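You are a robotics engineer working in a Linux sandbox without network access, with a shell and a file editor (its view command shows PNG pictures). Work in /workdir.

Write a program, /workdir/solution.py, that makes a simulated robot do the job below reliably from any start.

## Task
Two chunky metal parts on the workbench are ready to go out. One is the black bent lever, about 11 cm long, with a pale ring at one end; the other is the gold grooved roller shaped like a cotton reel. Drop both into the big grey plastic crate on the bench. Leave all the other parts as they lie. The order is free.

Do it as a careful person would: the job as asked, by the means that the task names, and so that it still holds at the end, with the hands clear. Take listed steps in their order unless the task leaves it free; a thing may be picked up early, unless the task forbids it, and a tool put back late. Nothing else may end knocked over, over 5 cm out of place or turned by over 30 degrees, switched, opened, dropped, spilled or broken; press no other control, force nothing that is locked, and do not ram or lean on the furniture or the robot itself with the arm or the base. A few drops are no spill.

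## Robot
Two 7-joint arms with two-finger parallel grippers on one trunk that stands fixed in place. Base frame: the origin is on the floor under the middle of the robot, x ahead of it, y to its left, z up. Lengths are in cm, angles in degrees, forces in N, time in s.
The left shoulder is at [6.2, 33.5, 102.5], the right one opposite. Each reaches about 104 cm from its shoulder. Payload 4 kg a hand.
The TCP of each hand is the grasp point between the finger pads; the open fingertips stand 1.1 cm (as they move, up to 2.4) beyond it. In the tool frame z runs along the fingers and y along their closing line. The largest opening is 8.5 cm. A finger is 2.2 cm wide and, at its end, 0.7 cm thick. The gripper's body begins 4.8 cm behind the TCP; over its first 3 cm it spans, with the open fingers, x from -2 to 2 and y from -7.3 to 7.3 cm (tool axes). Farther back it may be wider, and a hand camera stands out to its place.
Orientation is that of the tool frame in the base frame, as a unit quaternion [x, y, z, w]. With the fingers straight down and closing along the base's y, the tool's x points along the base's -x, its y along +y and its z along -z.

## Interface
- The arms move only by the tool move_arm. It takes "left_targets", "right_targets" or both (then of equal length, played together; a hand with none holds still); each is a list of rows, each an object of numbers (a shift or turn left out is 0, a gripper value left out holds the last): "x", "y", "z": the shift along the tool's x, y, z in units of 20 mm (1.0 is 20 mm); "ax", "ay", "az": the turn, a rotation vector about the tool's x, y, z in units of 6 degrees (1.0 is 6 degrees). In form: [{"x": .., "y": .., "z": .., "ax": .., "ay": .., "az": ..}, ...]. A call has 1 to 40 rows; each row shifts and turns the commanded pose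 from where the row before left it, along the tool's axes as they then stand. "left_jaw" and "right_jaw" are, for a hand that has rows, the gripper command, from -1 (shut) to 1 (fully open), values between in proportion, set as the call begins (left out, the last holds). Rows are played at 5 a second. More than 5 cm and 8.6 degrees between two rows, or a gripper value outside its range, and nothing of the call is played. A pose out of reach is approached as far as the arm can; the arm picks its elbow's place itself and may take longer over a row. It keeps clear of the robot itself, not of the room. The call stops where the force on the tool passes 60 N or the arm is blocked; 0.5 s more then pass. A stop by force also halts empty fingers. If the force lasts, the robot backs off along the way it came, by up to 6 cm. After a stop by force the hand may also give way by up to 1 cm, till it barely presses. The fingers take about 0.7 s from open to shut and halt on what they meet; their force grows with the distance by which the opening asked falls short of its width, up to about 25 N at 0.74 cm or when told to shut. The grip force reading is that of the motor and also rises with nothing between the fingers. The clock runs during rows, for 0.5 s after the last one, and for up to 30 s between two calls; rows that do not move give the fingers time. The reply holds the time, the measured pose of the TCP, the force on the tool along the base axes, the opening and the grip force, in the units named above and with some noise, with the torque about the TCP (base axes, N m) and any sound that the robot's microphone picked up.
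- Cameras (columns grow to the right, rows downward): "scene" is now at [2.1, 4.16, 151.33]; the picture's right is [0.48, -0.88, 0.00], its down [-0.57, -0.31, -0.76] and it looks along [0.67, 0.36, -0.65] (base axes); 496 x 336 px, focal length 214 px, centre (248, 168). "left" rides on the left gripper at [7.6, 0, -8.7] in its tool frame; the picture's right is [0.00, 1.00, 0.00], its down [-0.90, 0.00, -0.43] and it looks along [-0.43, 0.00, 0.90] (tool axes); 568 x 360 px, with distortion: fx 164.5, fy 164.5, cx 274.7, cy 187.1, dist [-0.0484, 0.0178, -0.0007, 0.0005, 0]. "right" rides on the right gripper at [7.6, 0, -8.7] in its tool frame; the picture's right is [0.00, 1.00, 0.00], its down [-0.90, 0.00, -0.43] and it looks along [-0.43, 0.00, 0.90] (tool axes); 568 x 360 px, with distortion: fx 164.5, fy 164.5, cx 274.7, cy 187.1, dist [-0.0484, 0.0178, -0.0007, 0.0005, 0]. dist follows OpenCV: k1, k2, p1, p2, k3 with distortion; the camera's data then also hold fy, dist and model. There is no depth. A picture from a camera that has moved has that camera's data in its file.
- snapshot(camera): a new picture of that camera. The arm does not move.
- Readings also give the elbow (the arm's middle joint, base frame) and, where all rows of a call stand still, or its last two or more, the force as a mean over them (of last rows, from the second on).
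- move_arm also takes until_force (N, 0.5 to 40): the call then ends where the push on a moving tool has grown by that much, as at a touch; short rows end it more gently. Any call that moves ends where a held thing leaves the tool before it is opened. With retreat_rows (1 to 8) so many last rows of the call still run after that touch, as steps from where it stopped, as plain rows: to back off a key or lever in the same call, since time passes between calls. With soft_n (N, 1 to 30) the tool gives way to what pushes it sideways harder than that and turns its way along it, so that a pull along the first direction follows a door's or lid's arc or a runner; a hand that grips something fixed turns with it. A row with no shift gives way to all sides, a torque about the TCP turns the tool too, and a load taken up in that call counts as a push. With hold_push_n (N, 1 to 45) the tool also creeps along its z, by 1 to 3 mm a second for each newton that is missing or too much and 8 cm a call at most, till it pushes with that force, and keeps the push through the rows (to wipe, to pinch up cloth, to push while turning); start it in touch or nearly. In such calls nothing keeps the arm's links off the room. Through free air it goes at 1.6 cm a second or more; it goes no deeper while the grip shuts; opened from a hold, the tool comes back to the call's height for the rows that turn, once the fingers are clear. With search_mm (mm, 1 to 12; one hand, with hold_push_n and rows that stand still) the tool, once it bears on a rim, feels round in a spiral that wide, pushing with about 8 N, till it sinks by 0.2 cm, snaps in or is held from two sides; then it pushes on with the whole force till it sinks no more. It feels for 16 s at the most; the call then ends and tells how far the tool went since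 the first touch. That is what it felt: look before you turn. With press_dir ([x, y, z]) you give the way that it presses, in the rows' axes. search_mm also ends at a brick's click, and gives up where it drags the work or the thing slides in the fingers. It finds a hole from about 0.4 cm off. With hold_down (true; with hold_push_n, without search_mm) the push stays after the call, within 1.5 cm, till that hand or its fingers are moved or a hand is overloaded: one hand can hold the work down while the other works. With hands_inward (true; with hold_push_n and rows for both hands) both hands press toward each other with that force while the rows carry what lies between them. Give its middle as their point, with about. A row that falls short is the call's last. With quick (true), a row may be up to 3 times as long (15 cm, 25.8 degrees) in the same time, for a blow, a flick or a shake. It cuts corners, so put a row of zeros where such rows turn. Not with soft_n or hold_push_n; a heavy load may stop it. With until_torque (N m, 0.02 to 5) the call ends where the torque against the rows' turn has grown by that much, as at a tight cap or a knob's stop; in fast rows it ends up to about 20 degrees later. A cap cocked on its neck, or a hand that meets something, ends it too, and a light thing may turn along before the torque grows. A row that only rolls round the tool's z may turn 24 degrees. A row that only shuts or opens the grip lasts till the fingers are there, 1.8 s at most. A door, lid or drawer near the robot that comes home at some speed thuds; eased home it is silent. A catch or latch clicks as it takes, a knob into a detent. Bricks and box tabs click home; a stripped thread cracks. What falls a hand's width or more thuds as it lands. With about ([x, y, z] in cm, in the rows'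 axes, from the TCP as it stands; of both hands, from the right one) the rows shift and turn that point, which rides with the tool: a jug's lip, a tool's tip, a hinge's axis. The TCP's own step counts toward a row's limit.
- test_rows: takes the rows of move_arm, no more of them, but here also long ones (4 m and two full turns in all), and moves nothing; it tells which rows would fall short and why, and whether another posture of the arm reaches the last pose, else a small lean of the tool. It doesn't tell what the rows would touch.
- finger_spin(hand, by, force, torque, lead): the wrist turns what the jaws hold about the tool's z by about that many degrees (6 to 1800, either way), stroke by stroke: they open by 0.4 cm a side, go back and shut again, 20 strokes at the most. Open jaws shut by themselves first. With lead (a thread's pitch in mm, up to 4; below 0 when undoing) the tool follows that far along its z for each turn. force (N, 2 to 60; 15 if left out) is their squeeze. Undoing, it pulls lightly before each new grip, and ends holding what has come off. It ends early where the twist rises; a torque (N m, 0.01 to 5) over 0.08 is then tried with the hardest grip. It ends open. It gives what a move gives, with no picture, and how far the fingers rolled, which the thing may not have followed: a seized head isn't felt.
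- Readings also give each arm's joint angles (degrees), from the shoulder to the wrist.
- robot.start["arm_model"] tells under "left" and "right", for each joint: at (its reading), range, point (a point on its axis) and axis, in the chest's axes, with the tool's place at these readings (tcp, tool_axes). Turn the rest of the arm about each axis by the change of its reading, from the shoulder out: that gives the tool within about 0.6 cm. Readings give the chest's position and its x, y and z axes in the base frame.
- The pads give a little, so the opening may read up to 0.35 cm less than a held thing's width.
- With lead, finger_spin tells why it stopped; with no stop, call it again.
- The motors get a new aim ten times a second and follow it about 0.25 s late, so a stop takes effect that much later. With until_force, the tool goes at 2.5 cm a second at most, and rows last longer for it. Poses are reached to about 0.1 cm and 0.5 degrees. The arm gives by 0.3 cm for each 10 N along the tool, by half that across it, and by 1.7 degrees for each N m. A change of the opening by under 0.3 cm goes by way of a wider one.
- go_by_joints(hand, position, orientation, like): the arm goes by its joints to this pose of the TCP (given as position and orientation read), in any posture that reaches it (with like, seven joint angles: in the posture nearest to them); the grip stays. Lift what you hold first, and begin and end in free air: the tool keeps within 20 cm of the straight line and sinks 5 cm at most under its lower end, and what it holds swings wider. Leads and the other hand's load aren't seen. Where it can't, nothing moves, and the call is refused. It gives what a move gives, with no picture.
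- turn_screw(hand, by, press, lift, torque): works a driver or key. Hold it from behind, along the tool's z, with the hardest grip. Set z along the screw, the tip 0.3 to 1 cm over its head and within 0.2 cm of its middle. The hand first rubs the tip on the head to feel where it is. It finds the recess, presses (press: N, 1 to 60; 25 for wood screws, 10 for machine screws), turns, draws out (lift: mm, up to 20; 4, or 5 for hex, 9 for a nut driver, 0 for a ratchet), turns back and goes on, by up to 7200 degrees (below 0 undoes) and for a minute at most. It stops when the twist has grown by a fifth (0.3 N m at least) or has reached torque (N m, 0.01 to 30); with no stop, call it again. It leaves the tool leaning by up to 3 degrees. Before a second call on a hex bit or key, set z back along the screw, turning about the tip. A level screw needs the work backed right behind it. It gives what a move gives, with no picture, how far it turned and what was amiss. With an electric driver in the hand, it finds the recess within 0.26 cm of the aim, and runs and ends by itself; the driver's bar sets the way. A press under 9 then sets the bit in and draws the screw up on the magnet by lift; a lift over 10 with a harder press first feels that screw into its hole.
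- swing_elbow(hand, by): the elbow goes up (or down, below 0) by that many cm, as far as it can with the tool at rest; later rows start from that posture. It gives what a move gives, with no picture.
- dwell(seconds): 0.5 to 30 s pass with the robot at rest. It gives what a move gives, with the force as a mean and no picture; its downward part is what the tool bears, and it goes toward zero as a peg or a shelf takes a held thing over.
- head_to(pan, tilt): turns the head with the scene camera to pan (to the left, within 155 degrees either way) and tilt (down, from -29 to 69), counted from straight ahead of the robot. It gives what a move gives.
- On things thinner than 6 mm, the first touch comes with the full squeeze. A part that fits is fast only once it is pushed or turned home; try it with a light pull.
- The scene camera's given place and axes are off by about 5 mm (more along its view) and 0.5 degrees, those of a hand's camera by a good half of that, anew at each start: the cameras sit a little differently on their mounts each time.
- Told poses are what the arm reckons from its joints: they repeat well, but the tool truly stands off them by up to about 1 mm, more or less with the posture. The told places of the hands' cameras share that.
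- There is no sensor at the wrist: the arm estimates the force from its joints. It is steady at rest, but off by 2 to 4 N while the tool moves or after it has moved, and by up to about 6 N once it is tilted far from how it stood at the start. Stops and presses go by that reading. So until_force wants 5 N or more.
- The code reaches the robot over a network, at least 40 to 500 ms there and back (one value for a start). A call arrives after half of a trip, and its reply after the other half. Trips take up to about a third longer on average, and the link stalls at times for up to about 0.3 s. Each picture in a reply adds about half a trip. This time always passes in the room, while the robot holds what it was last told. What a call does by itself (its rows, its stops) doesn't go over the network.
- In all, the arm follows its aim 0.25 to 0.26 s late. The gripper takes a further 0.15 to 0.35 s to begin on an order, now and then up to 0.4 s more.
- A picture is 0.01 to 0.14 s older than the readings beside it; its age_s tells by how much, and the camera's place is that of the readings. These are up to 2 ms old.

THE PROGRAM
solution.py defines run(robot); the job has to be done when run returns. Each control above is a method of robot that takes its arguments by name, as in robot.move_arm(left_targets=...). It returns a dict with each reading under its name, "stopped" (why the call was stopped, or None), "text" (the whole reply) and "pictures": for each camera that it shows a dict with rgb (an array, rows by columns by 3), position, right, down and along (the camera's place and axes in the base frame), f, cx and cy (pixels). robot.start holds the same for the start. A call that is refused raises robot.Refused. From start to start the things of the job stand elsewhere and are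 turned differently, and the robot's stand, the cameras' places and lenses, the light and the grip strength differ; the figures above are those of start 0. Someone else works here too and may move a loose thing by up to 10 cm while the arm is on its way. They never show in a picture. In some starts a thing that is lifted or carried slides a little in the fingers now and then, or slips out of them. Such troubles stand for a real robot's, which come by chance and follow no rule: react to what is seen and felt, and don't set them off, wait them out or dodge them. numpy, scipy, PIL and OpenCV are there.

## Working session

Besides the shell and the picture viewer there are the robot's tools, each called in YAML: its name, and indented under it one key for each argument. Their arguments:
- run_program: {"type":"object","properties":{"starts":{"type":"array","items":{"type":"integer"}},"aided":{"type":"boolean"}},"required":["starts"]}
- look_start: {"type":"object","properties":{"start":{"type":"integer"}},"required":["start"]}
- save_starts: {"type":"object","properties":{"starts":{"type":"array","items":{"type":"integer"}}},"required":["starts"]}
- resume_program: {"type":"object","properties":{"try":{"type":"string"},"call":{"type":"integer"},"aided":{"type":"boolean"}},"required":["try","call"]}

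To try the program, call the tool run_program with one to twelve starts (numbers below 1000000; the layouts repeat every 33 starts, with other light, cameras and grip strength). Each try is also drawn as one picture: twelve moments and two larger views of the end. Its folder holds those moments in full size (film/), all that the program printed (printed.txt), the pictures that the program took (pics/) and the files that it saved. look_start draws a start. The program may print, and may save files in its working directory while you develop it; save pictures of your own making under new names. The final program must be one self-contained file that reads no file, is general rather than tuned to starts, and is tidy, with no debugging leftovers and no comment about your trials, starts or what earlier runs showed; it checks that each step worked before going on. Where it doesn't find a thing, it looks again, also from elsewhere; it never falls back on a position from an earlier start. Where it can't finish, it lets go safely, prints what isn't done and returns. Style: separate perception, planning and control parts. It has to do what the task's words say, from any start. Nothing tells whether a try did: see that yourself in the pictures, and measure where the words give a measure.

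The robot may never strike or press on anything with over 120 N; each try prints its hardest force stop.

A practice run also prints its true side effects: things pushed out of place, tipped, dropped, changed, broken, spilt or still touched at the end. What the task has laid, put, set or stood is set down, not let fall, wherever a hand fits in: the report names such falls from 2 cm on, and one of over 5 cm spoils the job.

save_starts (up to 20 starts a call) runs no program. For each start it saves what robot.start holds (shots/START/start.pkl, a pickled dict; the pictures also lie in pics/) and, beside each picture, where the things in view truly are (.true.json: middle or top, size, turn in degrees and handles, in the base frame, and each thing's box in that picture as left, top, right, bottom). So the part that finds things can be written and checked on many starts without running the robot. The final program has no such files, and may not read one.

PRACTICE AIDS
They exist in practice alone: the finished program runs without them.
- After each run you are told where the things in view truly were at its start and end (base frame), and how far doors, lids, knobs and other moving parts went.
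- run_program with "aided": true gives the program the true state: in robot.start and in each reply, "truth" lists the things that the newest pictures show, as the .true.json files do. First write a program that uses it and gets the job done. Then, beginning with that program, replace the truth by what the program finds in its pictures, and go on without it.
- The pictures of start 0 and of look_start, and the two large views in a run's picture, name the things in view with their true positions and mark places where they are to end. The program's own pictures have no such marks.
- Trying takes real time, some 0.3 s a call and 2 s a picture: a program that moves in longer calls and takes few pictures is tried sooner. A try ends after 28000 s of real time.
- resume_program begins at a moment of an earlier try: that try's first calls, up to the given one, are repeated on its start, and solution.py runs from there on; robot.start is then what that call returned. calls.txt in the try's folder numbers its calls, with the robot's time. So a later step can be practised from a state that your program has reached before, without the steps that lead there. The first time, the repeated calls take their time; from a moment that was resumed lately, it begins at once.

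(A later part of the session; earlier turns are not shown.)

```bash
cd /workdir && cat src/g_plan.py src/h_control.py; cat dev/wrap.py dev/brief.py
```

```text
# ======================================================================================================
# Planning
# ======================================================================================================

SURVEY_ALTITUDE, SURVEY_STANDOFF, SURVEY_BASELINE = 32.0, 12.0, 6.0
SURVEY_CEILING = 8.5        # over the bench; what stands higher is known better from the lookouts
PINCH_HEIGHT, PINCH_PLAY = 1.2, 1.4
SMALL_PART_HEIGHT = 3.3
DRAG_LENGTH = 6.0


def high_elbow(side, wrist):
    """The highest place of the elbow with the wrist there, or None if the wrist is out of easy reach."""
    line = wrist - SHOULDER[side]
    span = np.linalg.norm(line)
    if not 30.0 < span < UPPER_ARM + FOREARM - 1.2 or np.hypot(*line[:2]) < 16.0 or line[0] < -5.0:
        return None
    line = line / span
    along = (UPPER_ARM ** 2 - FOREARM ** 2 + span ** 2) / (2 * span)
    across = UP - line * line[2]
    return SHOULDER[side] + along * line + np.sqrt(UPPER_ARM ** 2 - along ** 2) * across / np.linalg.norm(across)


def reachable(side, pose):
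    elbow = high_elbow(side, pose.wrist)
    return elbow is not None and (pose.wrist - elbow) @ pose.axes[:, 2] / FOREARM > np.cos(np.radians(MAX_WRIST_BEND))


def park_pose(side):
    """High up beside the robot, out of the head camera's view and of the other arm's way."""
    heading = 50.0 if side == "left" else -50.0
    return Pose(SHOULDER[side] + unit(heading) * 38.0 + UP * 26.0, heading, 25.0)


def blend(side, start, end, share):
    """The pose so far along the straight way between two; the camera never swings round by the shoulder."""
    first, last = (bearing(SHOULDER[side], pose.position) for pose in (start, end))
    turn = last - first + wrap(end.heading - last) - wrap(start.heading - first)
    return Pose(start.position + share * (end.position - start.position), start.heading + share * turn,
                start.lean + share * (end.lean - start.lean))


def hover(side, pose, crate, over_rim=8.0):
    """The pose drawn back till it is so high over the crate's rim, and leant as far as the reach asks."""
    rise = max(crate.foot[2] + CRATE_HEIGHT + over_rim - pose.position[2], 0.0)
    pose = pose.drawn_back(rise / np.cos(np.radians(pose.lean)))
    leans = (replace(pose, lean=lean) for lean in np.arange(pose.lean, 76.0, 2.0))
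    return next((leant for leant in leans if reachable(side, leant)), pose)


def pinch_pose(foot, heading, lean):
    """The pose in which the shut pads just touch the support and are centred on a small thing over `foot`."""
    tilt = np.radians(max(lean, 0.1))
    behind = PINCH_HEIGHT * np.tan(tilt)
    ahead = min(PINCH_HEIGHT / np.tan(tilt), PAD_WIDTH / np.cos(tilt) - behind)
    lowest_corner = Pose(foot - unit(heading) * (ahead - behind) / 2, heading, lean)
    return lowest_corner.shifted(lowest_corner.axes @ [PAD_WIDTH / 2, 0.0, -tip_reach(0.0)])


def way_out(pose):
    """The two poses by which the hand leaves a pinch pose, and in reverse comes to it."""
    lifted = pose.shifted(UP * 1.5)
    return [lifted, lifted.drawn_back(5.0)]


def hand_gap(pose, opening, points, load=0.0):
    """The least distance of the points from the hand, from the space between its fingers, and from a
    flat load of the given radius; below 0 inside."""
    load_box = [[-load, 0.0, -load / 2], [load, opening / 2, load / 2]]
    boxes = np.concatenate([finger_boxes(opening), [CAMERA_BOX, load_box]])
    boxes[:, 0, 1] = -boxes[:, 1, 1]
    local = ((points - pose.position) @ pose.axes)[:, None]
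    outside = np.maximum(boxes[:, 0] - local, local - boxes[:, 1])
    return (np.linalg.norm(outside.clip(0), axis=2) + outside.max(axis=2).clip(None, 0)).min(initial=np.inf)


def cheapest(options, further_cost):
    """Of (cost, option) pairs, the option that costs least once `further_cost` is added; None if all fail."""
    best, least = None, np.inf
    for cost, option in sorted(options, key=lambda pair: pair[0]):
        if cost >= least:
            break
        cost += further_cost(option)
        if cost < least:
            best, least = option, cost
    return best


class Room:
    """What the arms keep clear of: the crate, and a column under each of the points seen over the bench."""

    def __init__(self, crate, points):
        self.crate, self.bench = crate, crate.foot[2]
        tops = points[(points[:, 2] > self.bench + 0.55) & (crate.beyond(CRATE_HALF_RIM, points) > 1.5)]
        tops = tops[np.argsort(-tops[:, 2])]
        tops = tops[np.unique(np.rint(tops[:, :2] / 0.4), axis=0, return_index=True)[1]]
        is_small = tops[:, 2] < self.bench + SMALL_PART_HEIGHT
        walls = [crate.place(rounded_rectangle(CRATE_HALF_FLOOR + share * (CRATE_HALF_RIM - CRATE_HALF_FLOOR), 2.0,
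                                               share * CRATE_HEIGHT)) for share in np.linspace(0, 1, 13)]
        walls.append(crate.place(CRATE.face_edges[1]))
        self.small = cKDTree(self.columns(tops[is_small]))
        self.tall = cKDTree(np.vstack([self.columns(tops[~is_small]), *walls]))

    def columns(self, tops):
        points = (tops[:, None] - UP * np.arange(0.0, 25.0)[:, None]).reshape(-1, 3)
        return points[points[:, 2] > self.bench]

    def crowding(self, side, poses, opening, load=0.0):
        """A cost for how close hand and arm come to things in these poses; infinite for a tall thing hit."""
        tall_gap = small_gap = np.inf
        for pose in poses:
            if not reachable(side, pose):
                return np.inf
            elbow, palm = high_elbow(side, pose.wrist), pose.drawn_back(5.0).position
            links = np.vstack([np.linspace(SHOULDER[side], elbow, 15), np.linspace(elbow, pose.wrist, 12),
                               np.linspace(pose.wrist, pose.drawn_back(11.0).position, 8)])
            tall, small = (tree.data[tree.query_ball_point(palm, 15.0)] for tree in (self.tall, self.small))
            link_gap = self.tall.query(links, distance_upper_bound=12.0)[0].min() - ARM_RADIUS
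            tall_gap = min(tall_gap, link_gap - 1.0, hand_gap(pose, opening, tall, load))
            small_gap = min(small_gap, hand_gap(pose, opening, small, load))
            if tall_gap < 0.2:
                return np.inf
        return 20.0 * max(1 - tall_gap / 4.5, 0) ** 3 + 1.5 * max(1 - small_gap / 0.8, 0) ** 2


class Search:
    """A map of how likely a part is to lie at each place, which fruitless looks wear down."""

    def __init__(self, leads):
        self.chart = Chart(leads[0], 100, 2.0)
        self.in_reach = np.interp(shoulder_distance(self.chart.points), [30, 45, 100, 108], [0, 1, 1, 0])
        self.chance = np.zeros_like(self.in_reach)
        self.follow_up(leads, 11.0)

    def follow_up(self, leads, spread=5.0):
        """Raise the chance round the leads, most of all round the first."""
        for rank, lead in enumerate(leads):
            self.chance += 0.3 ** rank * self.in_reach * np.exp(-level_distance(self.chart.points, lead) / spread)

    def best_spot(self):
        smooth = ndimage.gaussian_filter(self.chance, 2.0)
        return self.chart.points[np.unravel_index(smooth.argmax(), smooth.shape)]

    def rule_out(self, spot, views):
        self.chance[level_distance(self.chart.points, spot) < 8.0] *= 0.3
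        for view in views:
            # Straight under the camera the lamps glare on the metal; far off it is too small to be known.
            clarity = np.interp(level_distance(self.chart.points, view.origin), [4, 10, 28, 40], [0.1, 0.6, 0.6, 0])
            self.chance *= 1 - clarity * self.chart.seen(view)


def plan_route(room, side, start, end):
    """The way from one hover pose to another: straight, or bent toward the shoulder round tall things."""
    middle = blend(side, start, end, 0.5)
    inward = unit(bearing(middle.position, SHOULDER[side]))

    def crowding(via):
        poses = [blend(side, via, far, share) for far in (start, end) for share in np.arange(0.0, 1.0, 0.2)]
        return room.crowding(side, poses, FULL_OPENING)

    return [cheapest([(pull / 50, middle.shifted(inward * pull)) for pull in (0, 10, 20, 30)], crowding) or middle, end]


def plan_lookout(side, spot):
    """Four poses high up in front of the robot, from which the hand camera looks across the bench."""
    heading = bearing(SHOULDER[side], spot)
    pose = Pose(SHOULDER[side] + unit(heading) * 49.0 + UP * 30.0, heading, 70.0)
    right, down, _ = CAMERA_AXES_IN_TOOL @ pose.axes.T
    return [pose] + [pose.shifted(7.0 * way) for way in (right, -down, -right)]


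def plan_survey(room, spot, busy_side, spent_eyes):
    """An arm and three poses from which its camera sees `spot` obliquely, away from the spent viewpoints."""
    options = []
    for side, turn, rise, standoff in itertools.product(SHOULDER, range(-75, 76, 25), (0.0, 6.0), (1.0, 1.5, 2.0)):
        heading = bearing(SHOULDER[side], spot) + turn
        eye = spot - unit(heading) * SURVEY_STANDOFF * standoff + UP * (SURVEY_ALTITUDE + rise)
        staleness = sum(4.0 * max(1 - level_distance(eye, spent) / 16.0, 0) for spent in spent_eyes)
        cost = abs(turn) / 75 + rise / 6 + 2 * standoff + 1.5 * (busy_side not in (None, side)) + staleness
        for aside in (90.0, -90.0):
            eyes = [eye - unit(heading) * SURVEY_BASELINE, eye, eye + unit(heading + aside) * SURVEY_BASELINE]
            blocked = np.mean([hidden_by_crate(room.crate, each, circle(*spot[:2], 4.0, spot[2], 6)) for each in eyes])
            for lean in range(28, 58, 4):
                to_tcp = -Pose(eye, heading, lean).axes @ CAMERA_IN_TOOL
                poses = [Pose(each + to_tcp, heading, lean) for each in eyes]
                options.append((cost + lean / 15 + 10 * blocked, (side, poses)))

    def crowding(option):
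        side, poses = option
        return room.crowding(side, poses + [hover(side, poses[0], room.crate)], FULL_OPENING)

    return cheapest(options, crowding)


@dataclass(frozen=True, eq=False)
class Grasp:
    side: str
    pose: Pose
    width: float
    placement: Placement

    @property
    def opening(self):
        return self.width + PINCH_PLAY

    def shifted(self, by):
        return replace(self, pose=self.pose.shifted(by), placement=self.placement.shifted(by))


def pinches(placement):
    """Ways to take a part between the pads: a cost, the point under their middle, the heading, the width."""
    part = placement.thing
    lengthwise = bearing((0, 0), placement.axes @ unit(part.lengthwise))
    for turn, slide in itertools.product(range(0, 360, 10), (0.0, 1.0, -1.0) if part.radius > 3 else (0.0,)):
        heading = lengthwise + turn
        skew = 0.0 if placement.rest.round_from_above else wrap(2 * turn) / 2
        along, across = unit([heading, heading + 90.0]) @ (placement.corners - placement.foot).T
        across = across[np.abs(along - slide) < PAD_WIDTH / 2 + 0.2]
        foot = placement.foot + unit(heading) * slide + unit(heading + 90.0) * (across.min() + across.max()) / 2
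        if np.ptp(across) < 6.0:
            yield (skew * part.radius / 70) ** 2 + slide ** 2, foot, heading, np.ptp(across)


def plan_grasp(room, placement, busy_side, failed):
    """The grasp that best combines a square grip, an easy posture and room round the hand."""
    options = []
    for (cost, foot, heading, width), side in itertools.product(pinches(placement), SHOULDER):
        turn = abs(wrap(heading - bearing(SHOULDER[side], foot)))
        if turn > 110:
            continue
        repeats = sum(level_distance(foot, old.placement.foot) < 2.0 and abs(wrap(heading - old.pose.heading)) < 15.0
                      for old in failed)
        cost += (turn / 80) ** 2 + 0.8 * (side != busy_side) + 3.0 * repeats
        options += [(cost + ((lean - 10) / 22) ** 2, Grasp(side, pinch_pose(foot, heading, lean), width, placement))
                    for lean in range(0, 73, 3)]

    def crowding(grasp):
        lifted, look = way_out(grasp.pose)
        poses = [grasp.pose, lifted, look, hover(grasp.side, look, room.crate)]
        return room.crowding(grasp.side, poses, grasp.opening)

    return cheapest(options, crowding)


def plan_drag(room, placement):
    """An arm and two poses between which its shut fingertips draw a hemmed-in part into the open."""
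    middle = placement.corners[level_distance(placement.corners, placement.foot) < 1.5]
    top = middle[middle[:, 2] > middle[:, 2].max() - 0.5].mean(axis=0)
    options = []
    for side, turn in itertools.product(SHOULDER, range(-90, 91, 10)):
        heading = bearing(SHOULDER[side], top) + turn
        pull = -DRAG_LENGTH * unit(heading)
        space = min(room.tall.query(top + pull)[0], room.small.query(top + pull)[0] + 2.0, 10.0)
        for lean in range(0, 73, 6):
            start = pinch_pose(top, heading, lean)
            options.append((abs(turn) / 90 + lean / 45 - space, (side, start, start.shifted(pull))))

    def crowding(option):
        side, start, end = option
        near, clear = start.drawn_back(1.2), way_out(start)[1]  # from `near` on, the fingertips go by feel
        return room.crowding(side, [near, end, clear, hover(side, clear, room.crate)], 0.0)

    return cheapest(options, crowding)


def plan_release(room, grasp, stowed):
    """The pose in which the held part stands on the crate's floor, clear of the walls and of `stowed`."""
    part, options = grasp.placement.thing, []
    for foot in room.crate.place(lattice(np.arange(-10.0, 11.0, 2.5), (-3.0, 0.0, 3.0), [CRATE_FLOOR])):
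        if any(level_distance(other.corners, foot).min() < max(part.radius + 2.0, 6.0) for other in stowed):
            continue
        for turn, lean in itertools.product(range(-60, 61, 20), range(0, 55, 5)):
            heading = bearing(SHOULDER[grasp.side], foot) + turn
            cost = (abs(lean - grasp.pose.lean) * part.radius / 60 + abs(turn) / 90
                    + level_distance(foot, grasp.pose.position) / 40)
            options.append((cost, pinch_pose(foot, heading, lean)))

    def crowding(pose):
        over = pose.shifted(UP * part.radius)
        poses = [pose, over, over.drawn_back(8.0), hover(grasp.side, over, room.crate)]
        return room.crowding(grasp.side, poses, grasp.opening + 1.0)

    return cheapest(options, crowding)


def plan_carry(room, grasp, start, release):
    """The short way for a held part from `start` to over `release`, never higher than the rim demands."""
    side, load = grasp.side, grasp.placement.thing.radius
    first, last = (hover(side, pose, room.crate, 3.5 + 0.75 * load) for pose in (start, release.shifted(UP * load)))
    bearable = room.crowding(side, [start], grasp.width, load) + 0.3
    for share in np.arange(0.8, 0.0, -0.1):
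        gate = blend(side, first, last, share)
        climb_out = [blend(side, start, gate, step) for step in np.linspace(0.1, 1.0, 12)]
        if room.crowding(side, climb_out, grasp.width, load) < min(bearable, 4.0):
            return [gate, last]
    return [first, last]


# ======================================================================================================
< truncated lines 300-532 >
...e crate anew from above it, or else from the head."""
        for look in (arm.look, lambda: View(self.head_picture())):
            views = [look()]
            here, elsewhere = refine_placement(self.crate, views), placements(CRATE, views, self.crate.foot, 14.0, 2)[0]
            now = elsewhere if elsewhere.score > here.score + 0.1 else here
            if now.score > CRATE.fair_score:
                shift, self.crate = cKDTree(now.corners).query(self.crate.corners)[0].max(), now
                return shift > 2.0
        raise Setback("the crate is not where it was")

    def survey(self, spot, spent=()):
        """An up-to-date survey of the spot from another viewpoint than the spent ones; None if out of reach."""
        last = self.surveys[-1] if self.surveys else None
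        if last and last.up_to_date and last not in spent and level_distance(last.spot, spot) < 13.0:
            return last
        spot = np.array([*spot[:2], self.crate.foot[2]])
        plan = plan_survey(self.room(), spot, self.busy_side, [survey.views[0].origin for survey in spent])
        if plan is None:
            return None
        behind, middle, beside = self.views_from(*plan)
        views = [middle, behind, beside]
        points, bold = stereo_points([without_crate_walls(view, self.crate) for view in views], spot[2])
        if not self.surveys:
            self.crate = replace(self.crate, foot=np.array([*self.crate.foot[:2], bench_height(points, spot)]))
            closer = refine_placement(self.crate, views)
            self.crate = closer if closer.score > CRATE.fair_score / 2 else self.crate
        points = points[bold & (points[:, 2] < self.crate.foot[2] + SURVEY_CEILING)]
        views = [without_crate_walls(view, self.crate) for view in views]
        self.surveys = self.surveys[-2:] + [Survey(spot, views, points)]
        return self.surveys[-1]

    def look_round(self):
        """Find the crate, the tall things, and for each part the places where it is worth looking closely."""
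        self.find_crate()
        spots, seen = littered_spots(View(self.overview), self.crate) + [self.crate.foot], []
        for spot in spots[:3]:
            for side in self.arms:
                views = self.views_from(side, plan_lookout(side, spot))
                self.skyline = np.vstack([self.skyline, skyline_points(views, self.crate)])
            survey = self.survey(spot)
            if survey:
                self.first_views += survey.views
                seen = [found for part in PARTS for found in self.sightings(part, survey) if found.is_likely]
            if seen:
                break
        for part in PARTS:
            own_first = sorted(seen, key=lambda found: found.thing is not part)
            self.leads[part] = [found.foot for found in own_first[:1]] + spots

    def sightings(self, part, survey):
        if part not in survey.sightings:
            survey.sightings[part] = sightings(part, survey.views, self.crate, survey.spot)
        return survey.sightings[part]

    def is_credible(self, found, expected):
        """A middling match only counts at an expected place, or where there was none like it at first."""
        if found.is_likely or is_in_crate(found, self.crate):
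            return found.is_likely
        if any(level_distance(found.foot, place) < 2.5 for place in expected):
            return True
        views = [view for view in self.first_views if view.at(view.clear, found.corners).mean() > 0.8]
        return bool(views) and refine_placement(found, views).score < found.score - 0.25

    def find(self, part):
        """Look for the part till one survey is sure of it or two from different sides agree."""
        search, agenda, spent, doubtful = Search(self.leads[part]), self.leads[part][:1], [], []
        expected = [old.foot for old in self.haunts[part]]
        for count in range(LOOKS_PER_SEARCH):
            spot = agenda.pop() if agenda else search.best_spot()
            survey = self.survey(spot, spent)
            search.rule_out(spot, survey.views if survey else [])
            spent += [survey] if survey else []
            seen = self.sightings(part, survey) if survey else []
            if count == 0 and not (seen and seen[0].is_likely):
                self.park()
                changes = newcomers(part, self.overview, self.head_picture(), self.crate, spot,
                                    sum(self.haunts.values(), []))
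                search.follow_up(changes)
                expected += changes
            found = next((each for each in seen if self.is_credible(each, expected)), None)
            if found:
                central = level_distance(found.foot, survey.spot) < 15.0 or is_in_crate(found, self.crate)
                seen_before = any(level_distance(found.foot, other.foot) < 1.5 for other in doubtful)
                if central and (found.is_sure or seen_before):
                    self.haunts[part].append(found)
                    self.leads[part] = [found.foot]
                    return found
                agenda += [] if seen_before else [found.foot] * 3
                doubtful.append(found)
        return None

    # ---- handling

    def check_place(self, arm, placement):
        """How far the part lies from where it was found, as seen from close by; it must not have moved away."""
        now = refine_placement(placement, [arm.look()])
        if now.score > STILL_THERE_SCORE and level_distance(now.foot, placement.foot) < 0.9:
            return (now.foot - placement.foot) * (now.score > placement.thing.fair_score)
        if any(level_distance(placement.foot, earlier.foot) < 1.0 for earlier in self.missed):
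            return np.zeros(3)  # it was missed here before and yet found again, so only glare hides it
        self.missed.append(placement)
        raise Setback("it is no longer where it was")

    def pick(self, grasp):
        """Take the part and lift it clear of its neighbours."""
        self.surveys[-1].up_to_date = False
        arm = self.travel(grasp.side, way_out(grasp.pose)[1], grasp.opening)
        self.grasp = grasp = grasp.shifted(self.check_place(arm, grasp.placement))
        lifted, clear = way_out(grasp.pose)
        shallowest = 1.1 if self.failed_grasps else 0.6
        arm.feel_toward(lifted)
        if arm.distance_to(lifted) > 0.6 or arm.touch_down(grasp.pose) > shallowest:
            self.failed_grasps.append(grasp)
            raise Setback("the fingers met something on the way down")
        self.check_place(arm, grasp.placement)
        arm.set_opening(0.0)
        if not FIRM_OPENING < arm.opening < grasp.width + 0.5:
            self.failed_grasps.append(grasp)
            raise Setback("the fingers did not close on it")
        arm.follow([lifted, clear], step=2.0)
        if arm.opening < FIRM_OPENING:
            raise Setback("it slipped as it was lifted")

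    def back_out(self):
        """Give up the grasp that is under way, first putting back whatever is still between the fingers."""
        if self.grasp is None:
            return
        arm, pose = self.arms[self.grasp.side], self.grasp.pose
        if arm.is_holding:
            if arm.distance_to(pose) > 8.0:
                self.travel(arm.side, way_out(pose)[1])
            if arm.distance_to(pose) > 1.5:
                arm.feel_toward(pose.shifted(UP * 2.5))
                arm.touch_down(pose)
            arm.set_opening(self.grasp.opening + 0.4)
        if arm.distance_to(pose) < 5.0:
            arm.follow(way_out(arm.pose), step=2.0)
        self.grasp = None

    def drag_clear(self, placement):
        """Press lightly on a part that cannot be grasped where it lies, and draw it into the open."""
        plan = plan_drag(self.room(apart_from=placement.thing), placement)
        if plan is not None:
            side, start, end = plan
            self.surveys[-1].up_to_date = False
            arm = self.travel(side, way_out(start)[1], 0.0)
            arm.feel_toward(way_out(start)[0])
            pressing = UP * (arm.touch_down(start) - 0.4)
            arm.follow([start.shifted(pressing), end.shifted(pressing), *way_out(end)], step=0.6)

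    def carry(self, grasp):
        """Bring the held part over the crate, and give the pose in which it will stand on the floor."""
        arm = self.arms[grasp.side]
        for _ in range(3):
            room = self.room(apart_from=grasp.placement.thing)
            release = plan_release(room, grasp, self.stowed.values())
            if release is None:
                break
            arm.follow(plan_carry(room, grasp, arm.pose, release))
            if not arm.is_holding:
                raise Setback("it slipped out of the fingers")
            if not self.crate_has_moved(arm):
                return release
        raise Setback("there is no clear way into the crate")

    def put(self, grasp):
        """Set the held part down on the crate's floor and let go."""
        arm, part = self.arms[grasp.side], grasp.placement.thing
        try:
            release = self.carry(grasp)
            arm.raise_elbow()
            arm.follow([release.shifted(UP * part.radius)], step=3.0)
            arm.touch_down(release)
        finally:
            self.leads[part] = [np.array([*arm.pose.position[:2], self.crate.foot[2]]), grasp.placement.foot]
        arm.set_opening(grasp.opening + 1.0)
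        self.grasp = None
        arm.follow(way_out(arm.pose), step=2.0)

    def stow(self, part):
        """Work on the part till it is seen to lie in the crate, or till it is no use."""
        self.stowed.pop(part, None)
        for attempt in range(ATTEMPTS + 1):
            try:
                self.back_out()
                if attempt > 2:  # start afresh from a known posture
                    self.park()
                found = self.find(part)
                if found and is_in_crate(found, self.crate):
                    self.stowed[part] = found
                if not found or part in self.stowed or attempt == ATTEMPTS:
                    return
                grasp = plan_grasp(self.room(apart_from=part), found, self.busy_side, self.failed_grasps)
                if grasp is None:
                    self.drag_clear(found)
                    self.survey(found.foot, self.surveys[-3:])
                    raise Setback("no grasp leaves the hand enough room")
                self.pick(grasp)
                self.put(grasp)
            except (Setback, self.robot.Refused) as setback:
                print(f"The {part.name}: {setback}. Looking again.")

    def do(self):
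        for arm in self.arms.values():
            arm.get_ready()
        self.look_round()
        # The second round checks each part once more, and gives one that failed another chance.
        for part in PARTS + PARTS[::-1]:
            self.stow(part)


def run(robot):
    job = Job(robot)
    for stage in (job.do, job.back_out, job.park):
        try:
            stage()
        except (Setback, robot.Refused) as setback:
            print(f"Stopped: {setback}.")
    for part in PARTS:
        print(f"The {part.name} is in the crate." if part in job.stowed
              else f"Not done: the {part.name} was not seen in the crate.")


# ---- development harness
import pickle as _pk, time as _tm
_run=run
def run(robot):
    f=open('log.txt','w'); shots=[]; st={'t':0}
    def log(*a): print(f"{st['t']:6.1f}",*a,file=f,flush=True)
    def show(x):
        if isinstance(x,Placement): return f"<{x.thing.name} {x.foot.round(2).tolist()} yaw {x.yaw:.0f} r{x.rest.roll} s{x.score:.2f}>"
        if isinstance(x,Pose): return f"<{x.position.round(1).tolist()} h{wrap(x.heading):.0f} l{x.lean:.0f}>"
        if isinstance(x,Grasp): return f"<{x.side} {show(x.pose)} w{x.width:.2f}>"
        if isinstance(x,Thing): return x.name
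        if isinstance(x,Survey): return f"<survey {x.spot.round(1).tolist()} {len(x.points)}>"
        if isinstance(x,(list,tuple)): return '['+', '.join(show(y) for y in x[:3])+']'
        if isinstance(x,np.ndarray): return str(x.round(2).tolist())
        if isinstance(x,float): return f"{x:.2f}"
        return str(x)
    def trace(owner,name):
        fn=owner[name] if isinstance(owner,dict) else getattr(owner,name)
        def g(*a,**k):
            t=_tm.process_time()
            try: r=fn(*a,**k)
            except Exception as e: log(name,'RAISED',e); raise
            log(name,'->',show(r),f"({_tm.process_time()-t:.1f}s)")
            if name=='plan_grasp' and r:
                room=a[0]; log('   gaps tall %.2f small %.2f'%(hand_gap(r.pose,r.opening,room.tall.data),hand_gap(r.pose,r.opening,room.small.data)),'crowd %.2f'%room.crowding(r.side,[r.pose],r.opening))
            return r
        owner.__setitem__(name,g) if isinstance(owner,dict) else setattr(owner,name,g)
        return owner,name,fn
    saved=[trace(globals(),n) for n in ('plan_survey','plan_drag','plan_grasp','plan_release','plan_carry','newcomers','sightings','littered_spots','bench_height','measure_mount_error')]
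    saved+=[trace(Job,n) for n in ('find','check_place','carry','crate_has_moved','pick','put')]+[trace(Arm,'touch_down')]
    rp=refine_placement
    def rp2(g,v):
        r=rp(g,v)
        if len(v)==1: log('   refine',show(r))
        return r
    globals()['refine_placement']=rp2
    class R:
        start=robot.start; Refused=robot.Refused; last=robot.start
        def __getattr__(s,n):
            def call(**k):
                r=getattr(robot,n)(**k)
                if n=='snapshot':
                    c=k['camera']; shots.append(dict(tag=str(len(shots)),cam=c,pic=r['pictures'][c],last={a:b for a,b in s.last.items() if a not in('pictures','truth')},truth=r.get('truth',[]))); log('snap',len(shots)-1,c)
                else:
                    s.last=r; st['t']=r['clock']; sd=k.get('hand') or ('left' if 'left_targets' in k else 'right')
                    log('  ',n,sd,np.round(r[sd+'_position'],1).tolist(),'open',r[sd+'_opening'],'F',np.round(r[sd+'_contact_force']).tolist(),'J',np.round(r[sd+'_joint angles']).astype(int).tolist(),r['stopped'] or '',[v for a,v in r.items() if 'sound' in a or 'hear' in a] or '')
                return r
            return call
    try: _run(R())
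    finally:
        _pk.dump(shots,open('shots.pkl','wb')); globals()['refine_placement']=rp
        for o,n,fn in saved: o.__setitem__(n,fn) if isinstance(o,dict) else setattr(o,n,fn)
import sys,glob,re
for d in sorted(glob.glob(f'/workdir/runs/{sys.argv[1]}')):
    print('==',d.split('/')[-1]); n=0
    for l in open(d+'/log.txt'):
        l=l.strip()
        if 'plan_survey' in l: n+=1
        if re.search(r'find ->|plan_grasp|newcomers|(pick|put|find) RAISED',l):
            l=re.sub(r'\(\d+\.\ds\)|black |gold |, (89|90)\.\d+(?=\])','',l); l=re.sub(r'(\d\d)\.\d+',r'\1',l)
            print('  ',l[:110],f'[{n} surveys]' if n>1 else ''); n=0
```

```bash
cd /workdir && sed -n 1,240p src/h_control.py
```

```text
# ======================================================================================================
# Control
# ======================================================================================================

ATTEMPTS, LOOKS_PER_SEARCH = 7, 10
ROW_SHIFT_UNIT, ROW_TURN_UNIT, ROW_TURN_LIMIT = 2.0, 6.0, 8.4
TOUCH_FORCE = 6.0
FIRM_OPENING, EMPTY_OPENING = 1.2, 0.15


class Setback(Exception):
    """A step did not work; the hand has to back out and look again."""


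def rows_to(pose, position, axes):
    """The row that takes the tool from `position` and `axes` to a nearby pose; several if it has far to turn."""
    turn = Rotation.from_matrix(axes.T @ pose.axes).as_rotvec(degrees=True)
    count = int(np.linalg.norm(turn) / ROW_TURN_LIMIT) + 1
    shift = dict(zip(("x", "y", "z"), map(float, axes.T @ (pose.position - position) / ROW_SHIFT_UNIT)))
    twist = dict(zip(("ax", "ay", "az"), map(float, turn / count / ROW_TURN_UNIT)))
    return [{**shift, **twist}] + [twist] * (count - 1)


class Arm:
    """One arm with its gripper and camera."""

    def __init__(self, robot, side):
        self.robot, self.side, self.readings = robot, side, robot.start
        self.mount_error = np.zeros(3)
        self.told_to_shut = False

    def read(self, name):
        return np.asarray(self.readings[f"{self.side}_{name}"], float)

    @property
    def axes(self):
        return Rotation.from_quat(self.read("orientation")).as_matrix()

    @property
    def pose(self):
        heading, lean = bearing((0, 0), self.axes[:, 1]) + 90.0, np.degrees(np.arcsin(self.axes[2, 0]))
        return Pose(self.read("position"), heading, lean)

    @property
    def opening(self):
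        return float(self.read("opening"))

    @property
    def is_holding(self):
        return self.told_to_shut and self.opening > EMPTY_OPENING

    @property
    def is_wound_up(self):
        """Whether the shoulder has spun round on the way, so that its first joint nears its stop."""
        return abs(self.read("joint angles")[0]) > 115.0

    def distance_to(self, pose):
        return np.linalg.norm(self.read("position") - pose.position)

    def play(self, rows, opening=None, **options):
        if opening is not None:
            self.told_to_shut = opening == 0.0
            options[f"{self.side}_jaw"] = float(np.clip(2 * opening / FULL_OPENING - 1, -1, 1))
        self.readings = self.robot.move_arm(**{f"{self.side}_targets": rows}, **options)
        return self.readings["stopped"]

    def rows_through(self, poses, step):
        """Rows of at most `step` that lead straight from pose to pose."""
        position, axes, rows = self.read("position"), self.axes, []
        for start, goal in zip([self.pose] + poses, poses):
            turn = np.hypot(blend(self.side, start, goal, 1.0).heading - start.heading, goal.lean - start.lean)
            count = int(max(np.linalg.norm(goal.position - start.position) / step, turn / 7.0)) + 1
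            for share in np.arange(1, count + 1) / count:
                pose = blend(self.side, start, goal, share)
                rows += rows_to(pose, position, axes)
                position, axes = pose.position, pose.axes
        return rows

    def follow(self, poses, opening=None, step=4.5):
        """Move through free air, and make sure of arriving."""
        rows, was_empty = self.rows_through(poses, step), not self.is_holding
        for first in range(0, len(rows), 40):
            stopped = self.play(rows[first:first + 40], opening)
            if stopped:
                self.play([{}])  # the readings only hold once the arm has come to rest
                if was_empty and "left the tool" in stopped:  # late word of a loss that is already known
                    return self.follow(poses, opening, step)
                raise Setback(stopped)
        if self.distance_to(poses[-1]) > 1.5:
            raise Setback("the arm fell short")

    def feel_toward(self, pose):
        """Move slowly to `pose`, or to the first touch on the way; tells why it stopped short."""
        return self.play(self.rows_through([pose], 0.4)[:40], until_force=TOUCH_FORCE)

    def touch_down(self, pose):
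        """Sink to just under `pose` or to the first touch, ease off, and tell how high over `pose` that was."""
        aim = pose.shifted(-UP * 0.8)
        give = 0.0 if self.feel_toward(aim) else self.pose.position[2] - aim.position[2]
        height = self.pose.position[2] - pose.position[2]
        self.follow([pose.shifted(UP * (height + give + 0.25))])
        return height

    def set_opening(self, opening):
        self.play([{}], opening)

    def elbow_sag(self):
        """How far the elbow hangs under where the planning takes it to be."""
        wanted = high_elbow(self.side, self.pose.wrist)
        return 0.0 if wanted is None else float(wanted[2] - self.read("elbow")[2])

    def raise_elbow(self):
        if self.elbow_sag() > 1.0:
            self.readings = self.robot.swing_elbow(hand=self.side, by=self.elbow_sag() + 2.0)

    def take_park_posture(self):
        park = park_pose(self.side)
        try:
            self.readings = self.robot.go_by_joints(hand=self.side, position=park.position.tolist(), like=PARK_POSTURE,
                                                    orientation=Rotation.from_matrix(park.axes).as_quat().tolist())
        except self.robot.Refused:
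            self.follow([park])
        if self.distance_to(park) > 3.0:
            raise Setback("the arm could not get out of the way")

    def picture(self):
        return self.robot.snapshot(camera=self.side)["pictures"][self.side]

    def look(self):
        return View(self.picture(), self.opening, self.mount_error)

    def get_ready(self):
        """Rise, swing out to the parking place, and measure how the camera sits on the hand."""
        rise = max(park_pose(self.side).position[2] - 4.0 - self.pose.position[2], 0.0)
        self.follow([self.pose.shifted(UP * rise)], FULL_OPENING)
        first = self.picture()
        self.take_park_posture()
        self.mount_error = measure_mount_error([first, self.picture()])


@dataclass(eq=False)
class Survey:
    """Three views of a spot, and what they show."""
    spot: np.ndarray
    views: list
    points: np.ndarray
    sightings: dict = field(default_factory=dict)
    up_to_date: bool = True


class Job:
    """Finds the parts, stows them in the crate one by one, and keeps track of what has been seen."""

    def __init__(self, robot):
        self.robot = robot
        self.arms = {side: Arm(robot, side) for side in SHOULDER}
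        self.busy_side = None
        self.grasp = None                               # the grasp that is under way
        self.crate = None
        self.overview = None                            # the head camera's picture before anything was touched
        self.skyline = np.empty((0, 3))
        self.first_views = []                           # close views from before anything was touched
        self.surveys = []                               # the last few
        self.leads = {}                                 # where to look for each part, the likeliest place first
        self.haunts = {part: [] for part in PARTS}      # where each part has been found so far
        self.stowed = {}                                # where parts have been seen to lie in the crate
        self.missed = []                                # placements that a look from close by did not bear out
        self.failed_grasps = []

    # ---- moving about

    def room(self, apart_from=None):
        """The room as the last two surveys showed it, without the parts that are stowed or being taken."""
        points = np.vstack([self.skyline] + [survey.points for survey in self.surveys[-2:]])
        for part in {apart_from, *self.stowed} - {None}:
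            for placement in self.haunts[part]:
                points = points[~belongs_to(placement, points)]
        return Room(self.crate, points)

    def park(self):
        if self.busy_side is not None:
            arm = self.arms[self.busy_side]
            arm.follow([hover(arm.side, arm.pose, self.crate)])
            with contextlib.suppress(Setback):  # the joints may still find a way where the rows do not
                arm.follow(plan_route(self.room(), arm.side, arm.pose, park_pose(arm.side)))
            arm.take_park_posture()
            self.busy_side = None

    def travel(self, side, pose, opening=None):
        """Bring a hand to `pose` by way of the air over the crate's rim, with the other arm parked."""
        arm = self.arms[side]
        for _ in range(2):
            if side != self.busy_side or (arm.is_wound_up and not arm.is_holding):
                self.park()
            self.busy_side = side
            arm.follow([hover(side, arm.pose, self.crate)])
            arm.follow(plan_route(self.room(), side, arm.pose, hover(side, pose, self.crate)), opening)
            arm.raise_elbow()
            if not arm.is_wound_up:
                break
        arm.follow([pose])
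        return arm

    # ---- looking

    def head_picture(self):
        return self.robot.snapshot(camera="scene")["pictures"]["scene"]

    def views_from(self, side, poses):
        arm = self.travel(side, poses[0], FULL_OPENING)
        views = [arm.look()]
        for pose in poses[1:]:
            arm.follow([pose])
            views.append(arm.look())
        return views

    def find_crate(self):
        """Turn the head till it has a good view of the crate."""
        def look_toward(pan):
            self.robot.head_to(pan=float(np.clip(pan, -150, 150)), tilt=45)
            self.overview = self.head_picture()
            self.crate = placements(CRATE, [View(self.overview)], unit(pan) * 55 + UP * USUAL_BENCH_HEIGHT, 65.0, 3)[0]
            return self.crate.score

        scores = {}
        for pan in self.robot.start["head pan, tilt"][0] + np.array([0, -25, 25, -55, 55, -100, 100]):
            scores[pan] = look_toward(pan)
            if self.crate.is_sure:
                return
        if look_toward(max(scores, key=scores.get)) < 0.45:
            raise Setback("the crate is nowhere to be seen")

    def crate_has_moved(self, arm):
        """Locate the crate anew from above it, or else from the head."""
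        for look in (arm.look, lambda: View(self.head_picture())):
            views = [look()]
            here, elsewhere = refine_placement(self.crate, views), placements(CRATE, views, self.crate.foot, 14.0, 2)[0]
            now = elsewhere if elsewhere.score > here.score + 0.1 else here
            if now.score > CRATE.fair_score:
                shift, self.crate = cKDTree(now.corners).query(self.crate.corners)[0].max(), now
```

```bash
cd /workdir && grep -v "move_arm\|snap\|swing\|go_by" runs/021_start172/log.txt | cut -c1-230 | head -80; cat src/*.py dev/wrap.py | diff - solution.py && echo same
```

```text
  10.0 measure_mount_error -> [0.21, 0.02, 0.42] (0.1s)
  22.0 measure_mount_error -> [0.46, -0.05, 0.22] (0.1s)
  24.2    head_to right [30.6, -62.6, 128.4] open 8.52 F [-1.0, 2.0, -1.0] J [-57, -5, -5, 72, -1, 88, 1]  
  24.2    refine <grey crate [53.63, 33.95, 90.0] yaw 91 r0 s0.73>
  24.2    refine <grey crate [48.86, 29.06, 90.0] yaw 181 r0 s0.53>
  24.2    refine <grey crate [48.71, 38.45, 90.0] yaw 182 r0 s0.49>
  24.2 littered_spots -> [[43.63, 83.95, 90.0], [79.13, -9.05, 90.0], [79.13, -54.05, 90.0]] (0.2s)
  62.9 plan_survey -> [left, [<[31.3, 67.4, 110.8] h53 l28>, <[34.9, 72.2, 110.8] h53 l28>, <[30.1, 75.8, 110.8] h53 l28>]] (0.1s)
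  83.3 bench_height -> 90.04 (0.0s)
  83.3 sightings -> [] (2.8s)
  83.3 sightings -> [] (0.5s)
 126.1 plan_survey -> [right, [<[59.6, -15.6, 110.8] h19 l28>, <[65.3, -13.7, 110.8] h19 l28>, <[63.4, -8.0, 110.8] h19 l28>]] (0.1s)
 138.7 sightings -> [<black lever [76.68, 1.94, 90.04] yaw 1 r-15 s0.84>, <black lever [76.64, 1.95, 90.04] yaw 1 r-15 s0.84>] (2.6s)
 138.7 sightings -> [<gold roller [72.43, 9.73, 90.04] yaw 0 r0 s0.86>, <gold roller [72.34, 9.29, 90.04] yaw 165 r90 s0.67>] (0.4s)
 138.7 find -> <black lever [76.68, 1.94, 90.04] yaw 1 r-15 s0.84> (0.0s)
 138.7 plan_grasp -> <right <[76.1, 2.1, 92.7] h-5 l24> w2.67> (0.1s)
 138.7    gaps tall 5.98 small 2.48 crowd 0.00
 151.5    refine <black lever [76.72, 2.05, 90.04] yaw 1 r-15 s0.61>
 151.5 check_place -> [0.04, 0.11, 0.0] (0.0s)
 159.4 touch_down -> -0.14 (0.0s)
 159.4    refine <black lever [76.76, 2.05, 90.04] yaw 1 r-15 s0.52>
 159.4 check_place -> [0.04, 0.0, 0.0] (0.0s)
 163.8 pick -> None (0.1s)
 163.8 plan_release -> <[56.1, 28.6, 93.1] h31 l25> (0.2s)
 163.8 plan_carry -> [<[64.7, 5.3, 115.9] h-1 l28>, <[49.3, 24.5, 115.9] h31 l29>] (0.0s)
 167.2    refine <grey crate [53.96, 33.95, 90.04] yaw 90 r0 s0.64>
 167.2    refine <grey crate [53.99, 33.95, 90.04] yaw 270 r0 s0.64>
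 167.2    refine <grey crate [44.9, 33.89, 90.04] yaw 270 r0 s0.37>
 167.2 crate_has_moved -> False (0.1s)
 167.2 carry -> <[56.1, 28.6, 93.1] h31 l25> (0.4s)
 176.6 touch_down -> 0.53 (0.0s)
 180.2 put -> None (0.4s)
 180.2 plan_survey -> [right, [<[43.2, 12.6, 116.8] h51 l28>, <[47.0, 17.2, 116.8] h51 l28>, <[42.3, 21.0, 116.8] h51 l28>]] (0.1s)
 192.9 sightings -> [<black lever [56.66, 28.96, 90.44] yaw 42 r-15 s0.89>, <black lever [56.67, 28.98, 90.44] yaw 42 r-15 s0.89>, <black lever [56.77, 29.13, 90.44] yaw 213 r-163 s0.65>] (2.7s)
 192.9 find -> <black lever [56.66, 28.96, 90.44] yaw 42 r-15 s0.89> (4.5s)
 192.9 plan_survey -> [right, [<[55.2, -1.5, 110.8] h33 l28>, <[60.2, 1.7, 110.8] h33 l28>, <[63.5, -3.3, 110.8] h33 l28>]] (0.1s)
 209.2 sightings -> [<gold roller [72.39, 9.81, 90.04] yaw 0 r0 s0.70>, <gold roller [72.41, 9.79, 90.04] yaw 0 r0 s0.69>] (0.5s)
 209.2 plan_survey -> [right, [<[69.2, -16.6, 110.8] h83 l28>, <[69.9, -10.7, 110.8] h83 l28>, <[64.0, -10.0, 110.8] h83 l28>]] (0.1s)
 224.0 sightings -> [<gold roller [72.35, 9.88, 90.04] yaw 0 r0 s0.84>, <gold roller [72.37, 9.9, 90.04] yaw 0 r0 s0.83>, <gold roller [72.35, 9.61, 90.04] yaw 351 r90 s0.66>] (0.4s)
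 224.0 find -> <gold roller [72.35, 9.88, 90.04] yaw 0 r0 s0.84> (4.4s)
 224.0 plan_grasp -> <right <[71.9, 9.2, 92.6] h60 l30> w2.70> (0.4s)
 224.0    gaps tall 2.78 small 4.91 crowd 1.11
 232.7    refine <gold roller [72.39, 10.03, 90.04] yaw 0 r0 s0.24>
 232.7 check_place RAISED it is no longer where it was
 232.7 pick RAISED it is no longer where it was
 232.7 plan_survey -> [right, [<[55.1, -1.4, 110.8] h33 l28>, <[60.1, 1.9, 110.8] h33 l28>, <[63.4, -3.2, 110.8] h33 l28>]] (0.1s)
 244.5 sightings -> [<gold roller [72.35, 9.8, 90.04] yaw 0 r0 s0.69>, <gold roller [72.38, 9.82, 90.04] yaw 0 r0 s0.68>] (0.3s)
 244.5 plan_survey -> [right, [<[69.2, -16.6, 110.8] h83 l28>, <[69.9, -10.7, 110.8] h83 l28>, <[63.9, -10.0, 110.8] h83 l28>]] (0.1s)
 256.4 sightings -> [<gold roller [72.39, 9.89, 90.04] yaw 0 r0 s0.81>, <gold roller [72.36, 9.89, 90.04] yaw 0 r0 s0.81>, <gold roller [72.35, 9.6, 90.04] yaw 351 r90 s0.64>] (0.3s)
 256.4 find -> <gold roller [72.39, 9.89, 90.04] yaw 0 r0 s0.81> (3.6s)
 256.4 plan_grasp -> <right <[72.0, 9.2, 92.6] h60 l30> w2.70> (0.4s)
 256.4    gaps tall 2.81 small 5.05 crowd 1.06
 264.2    refine <gold roller [72.35, 10.04, 90.04] yaw 0 r0 s0.26>
 264.2 check_place -> [0.0, 0.0, 0.0] (0.0s)
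 272.2 touch_down -> -0.13 (0.0s)
 272.2    refine <gold roller [72.35, 9.97, 90.04] yaw 0 r0 s0.79>
 272.2 check_place -> [-0.04, 0.08, 0.0] (0.0s)
 276.4 pick -> None (0.1s)
 276.4 plan_release -> <[53.8, 38.1, 93.0] h77 l35> (0.0s)
 276.4 plan_carry -> [<[61.9, 7.6, 112.8] h65 l31>, <[50.8, 25.7, 112.8] h77 l35>] (0.0s)
 279.3    refine <grey crate [53.96, 33.71, 90.04] yaw 90 r0 s0.58>
 279.3    refine <grey crate [53.96, 33.71, 90.04] yaw 270 r0 s0.57>
 279.3    refine <grey crate [59.09, 38.78, 90.04] yaw -1 r0 s0.35>
 279.3 crate_has_moved -> False (0.1s)
 279.3 carry -> <[53.8, 38.1, 93.0] h77 l35> (0.2s)
 286.6 touch_down -> 0.83 (0.0s)
 289.9 put -> None (0.3s)
 289.9 plan_survey -> [right, [<[42.3, 20.9, 116.8] h56 l28>, <[45.6, 25.9, 116.8] h56 l28>, <[40.6, 29.2, 116.8] h56 l28>]] (0.1s)
 299.5 sightings -> [<gold roller [54.02, 39.05, 90.44] yaw 0 r0 s0.69>, <gold roller [53.99, 39.06, 90.44] yaw 0 r0 s0.69>, <gold roller [53.79, 38.87, 90.44] yaw 149 r90 s0.56>] (0.3s)
 299.5 plan_survey -> [left, [<[34.4, 45.6, 116.8] h-18 l28>, <[40.1, 43.7, 116.8] h-18 l28>, <[42.0, 49.4, 116.8] h-18 l28>]] (0.1s)
 323.7 sightings -> [] (0.3s)
 323.7 plan_survey -> [left, [<[30.3, 61.5, 110.8] h-43 l28>, <[34.7, 57.3, 110.8] h-43 l28>, <[38.8, 61.7, 110.8] h-43 l28>]] (0.1s)
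 335.0 sightings -> [<gold roller [53.48, 39.45, 90.44] yaw 24 r90 s0.61>] (0.4s)
 335.0 plan_survey -> [right, [<[51.2, 20.2, 110.5] h82 l36>, <[52.1, 26.2, 110.5] h82 l36>, <[58.1, 25.3, 110.5] h82 l36>]] (0.3s)
 359.7 sightings -> [<gold roller [53.97, 39.14, 90.44] yaw 0 r0 s0.85>, <gold roller [53.94, 39.14, 90.44] yaw 0 r0 s0.85>, <gold roller [53.91, 38.94, 90.44] yaw 359 r90 s0.64>] (0.3s)
 359.7 find -> <gold roller [53.97, 39.14, 90.44] yaw 0 r0 s0.85> (7.6s)
 359.7 find -> <gold roller [53.97, 39.14, 90.44] yaw 0 r0 s0.85> (0.0s)
 359.7 sightings -> [<black lever [56.59, 29.1, 90.44] yaw 42 r-15 s0.90>, <black lever [56.58, 29.1, 90.44] yaw 41 r-15 s0.90>, <black lever [56.63, 29.34, 90.44] yaw 208 r-163 s0.55>] (2.1s)
 359.7 find -> <black lever [56.59, 29.1, 90.44] yaw 42 r-15 s0.90> (2.1s)
same
```

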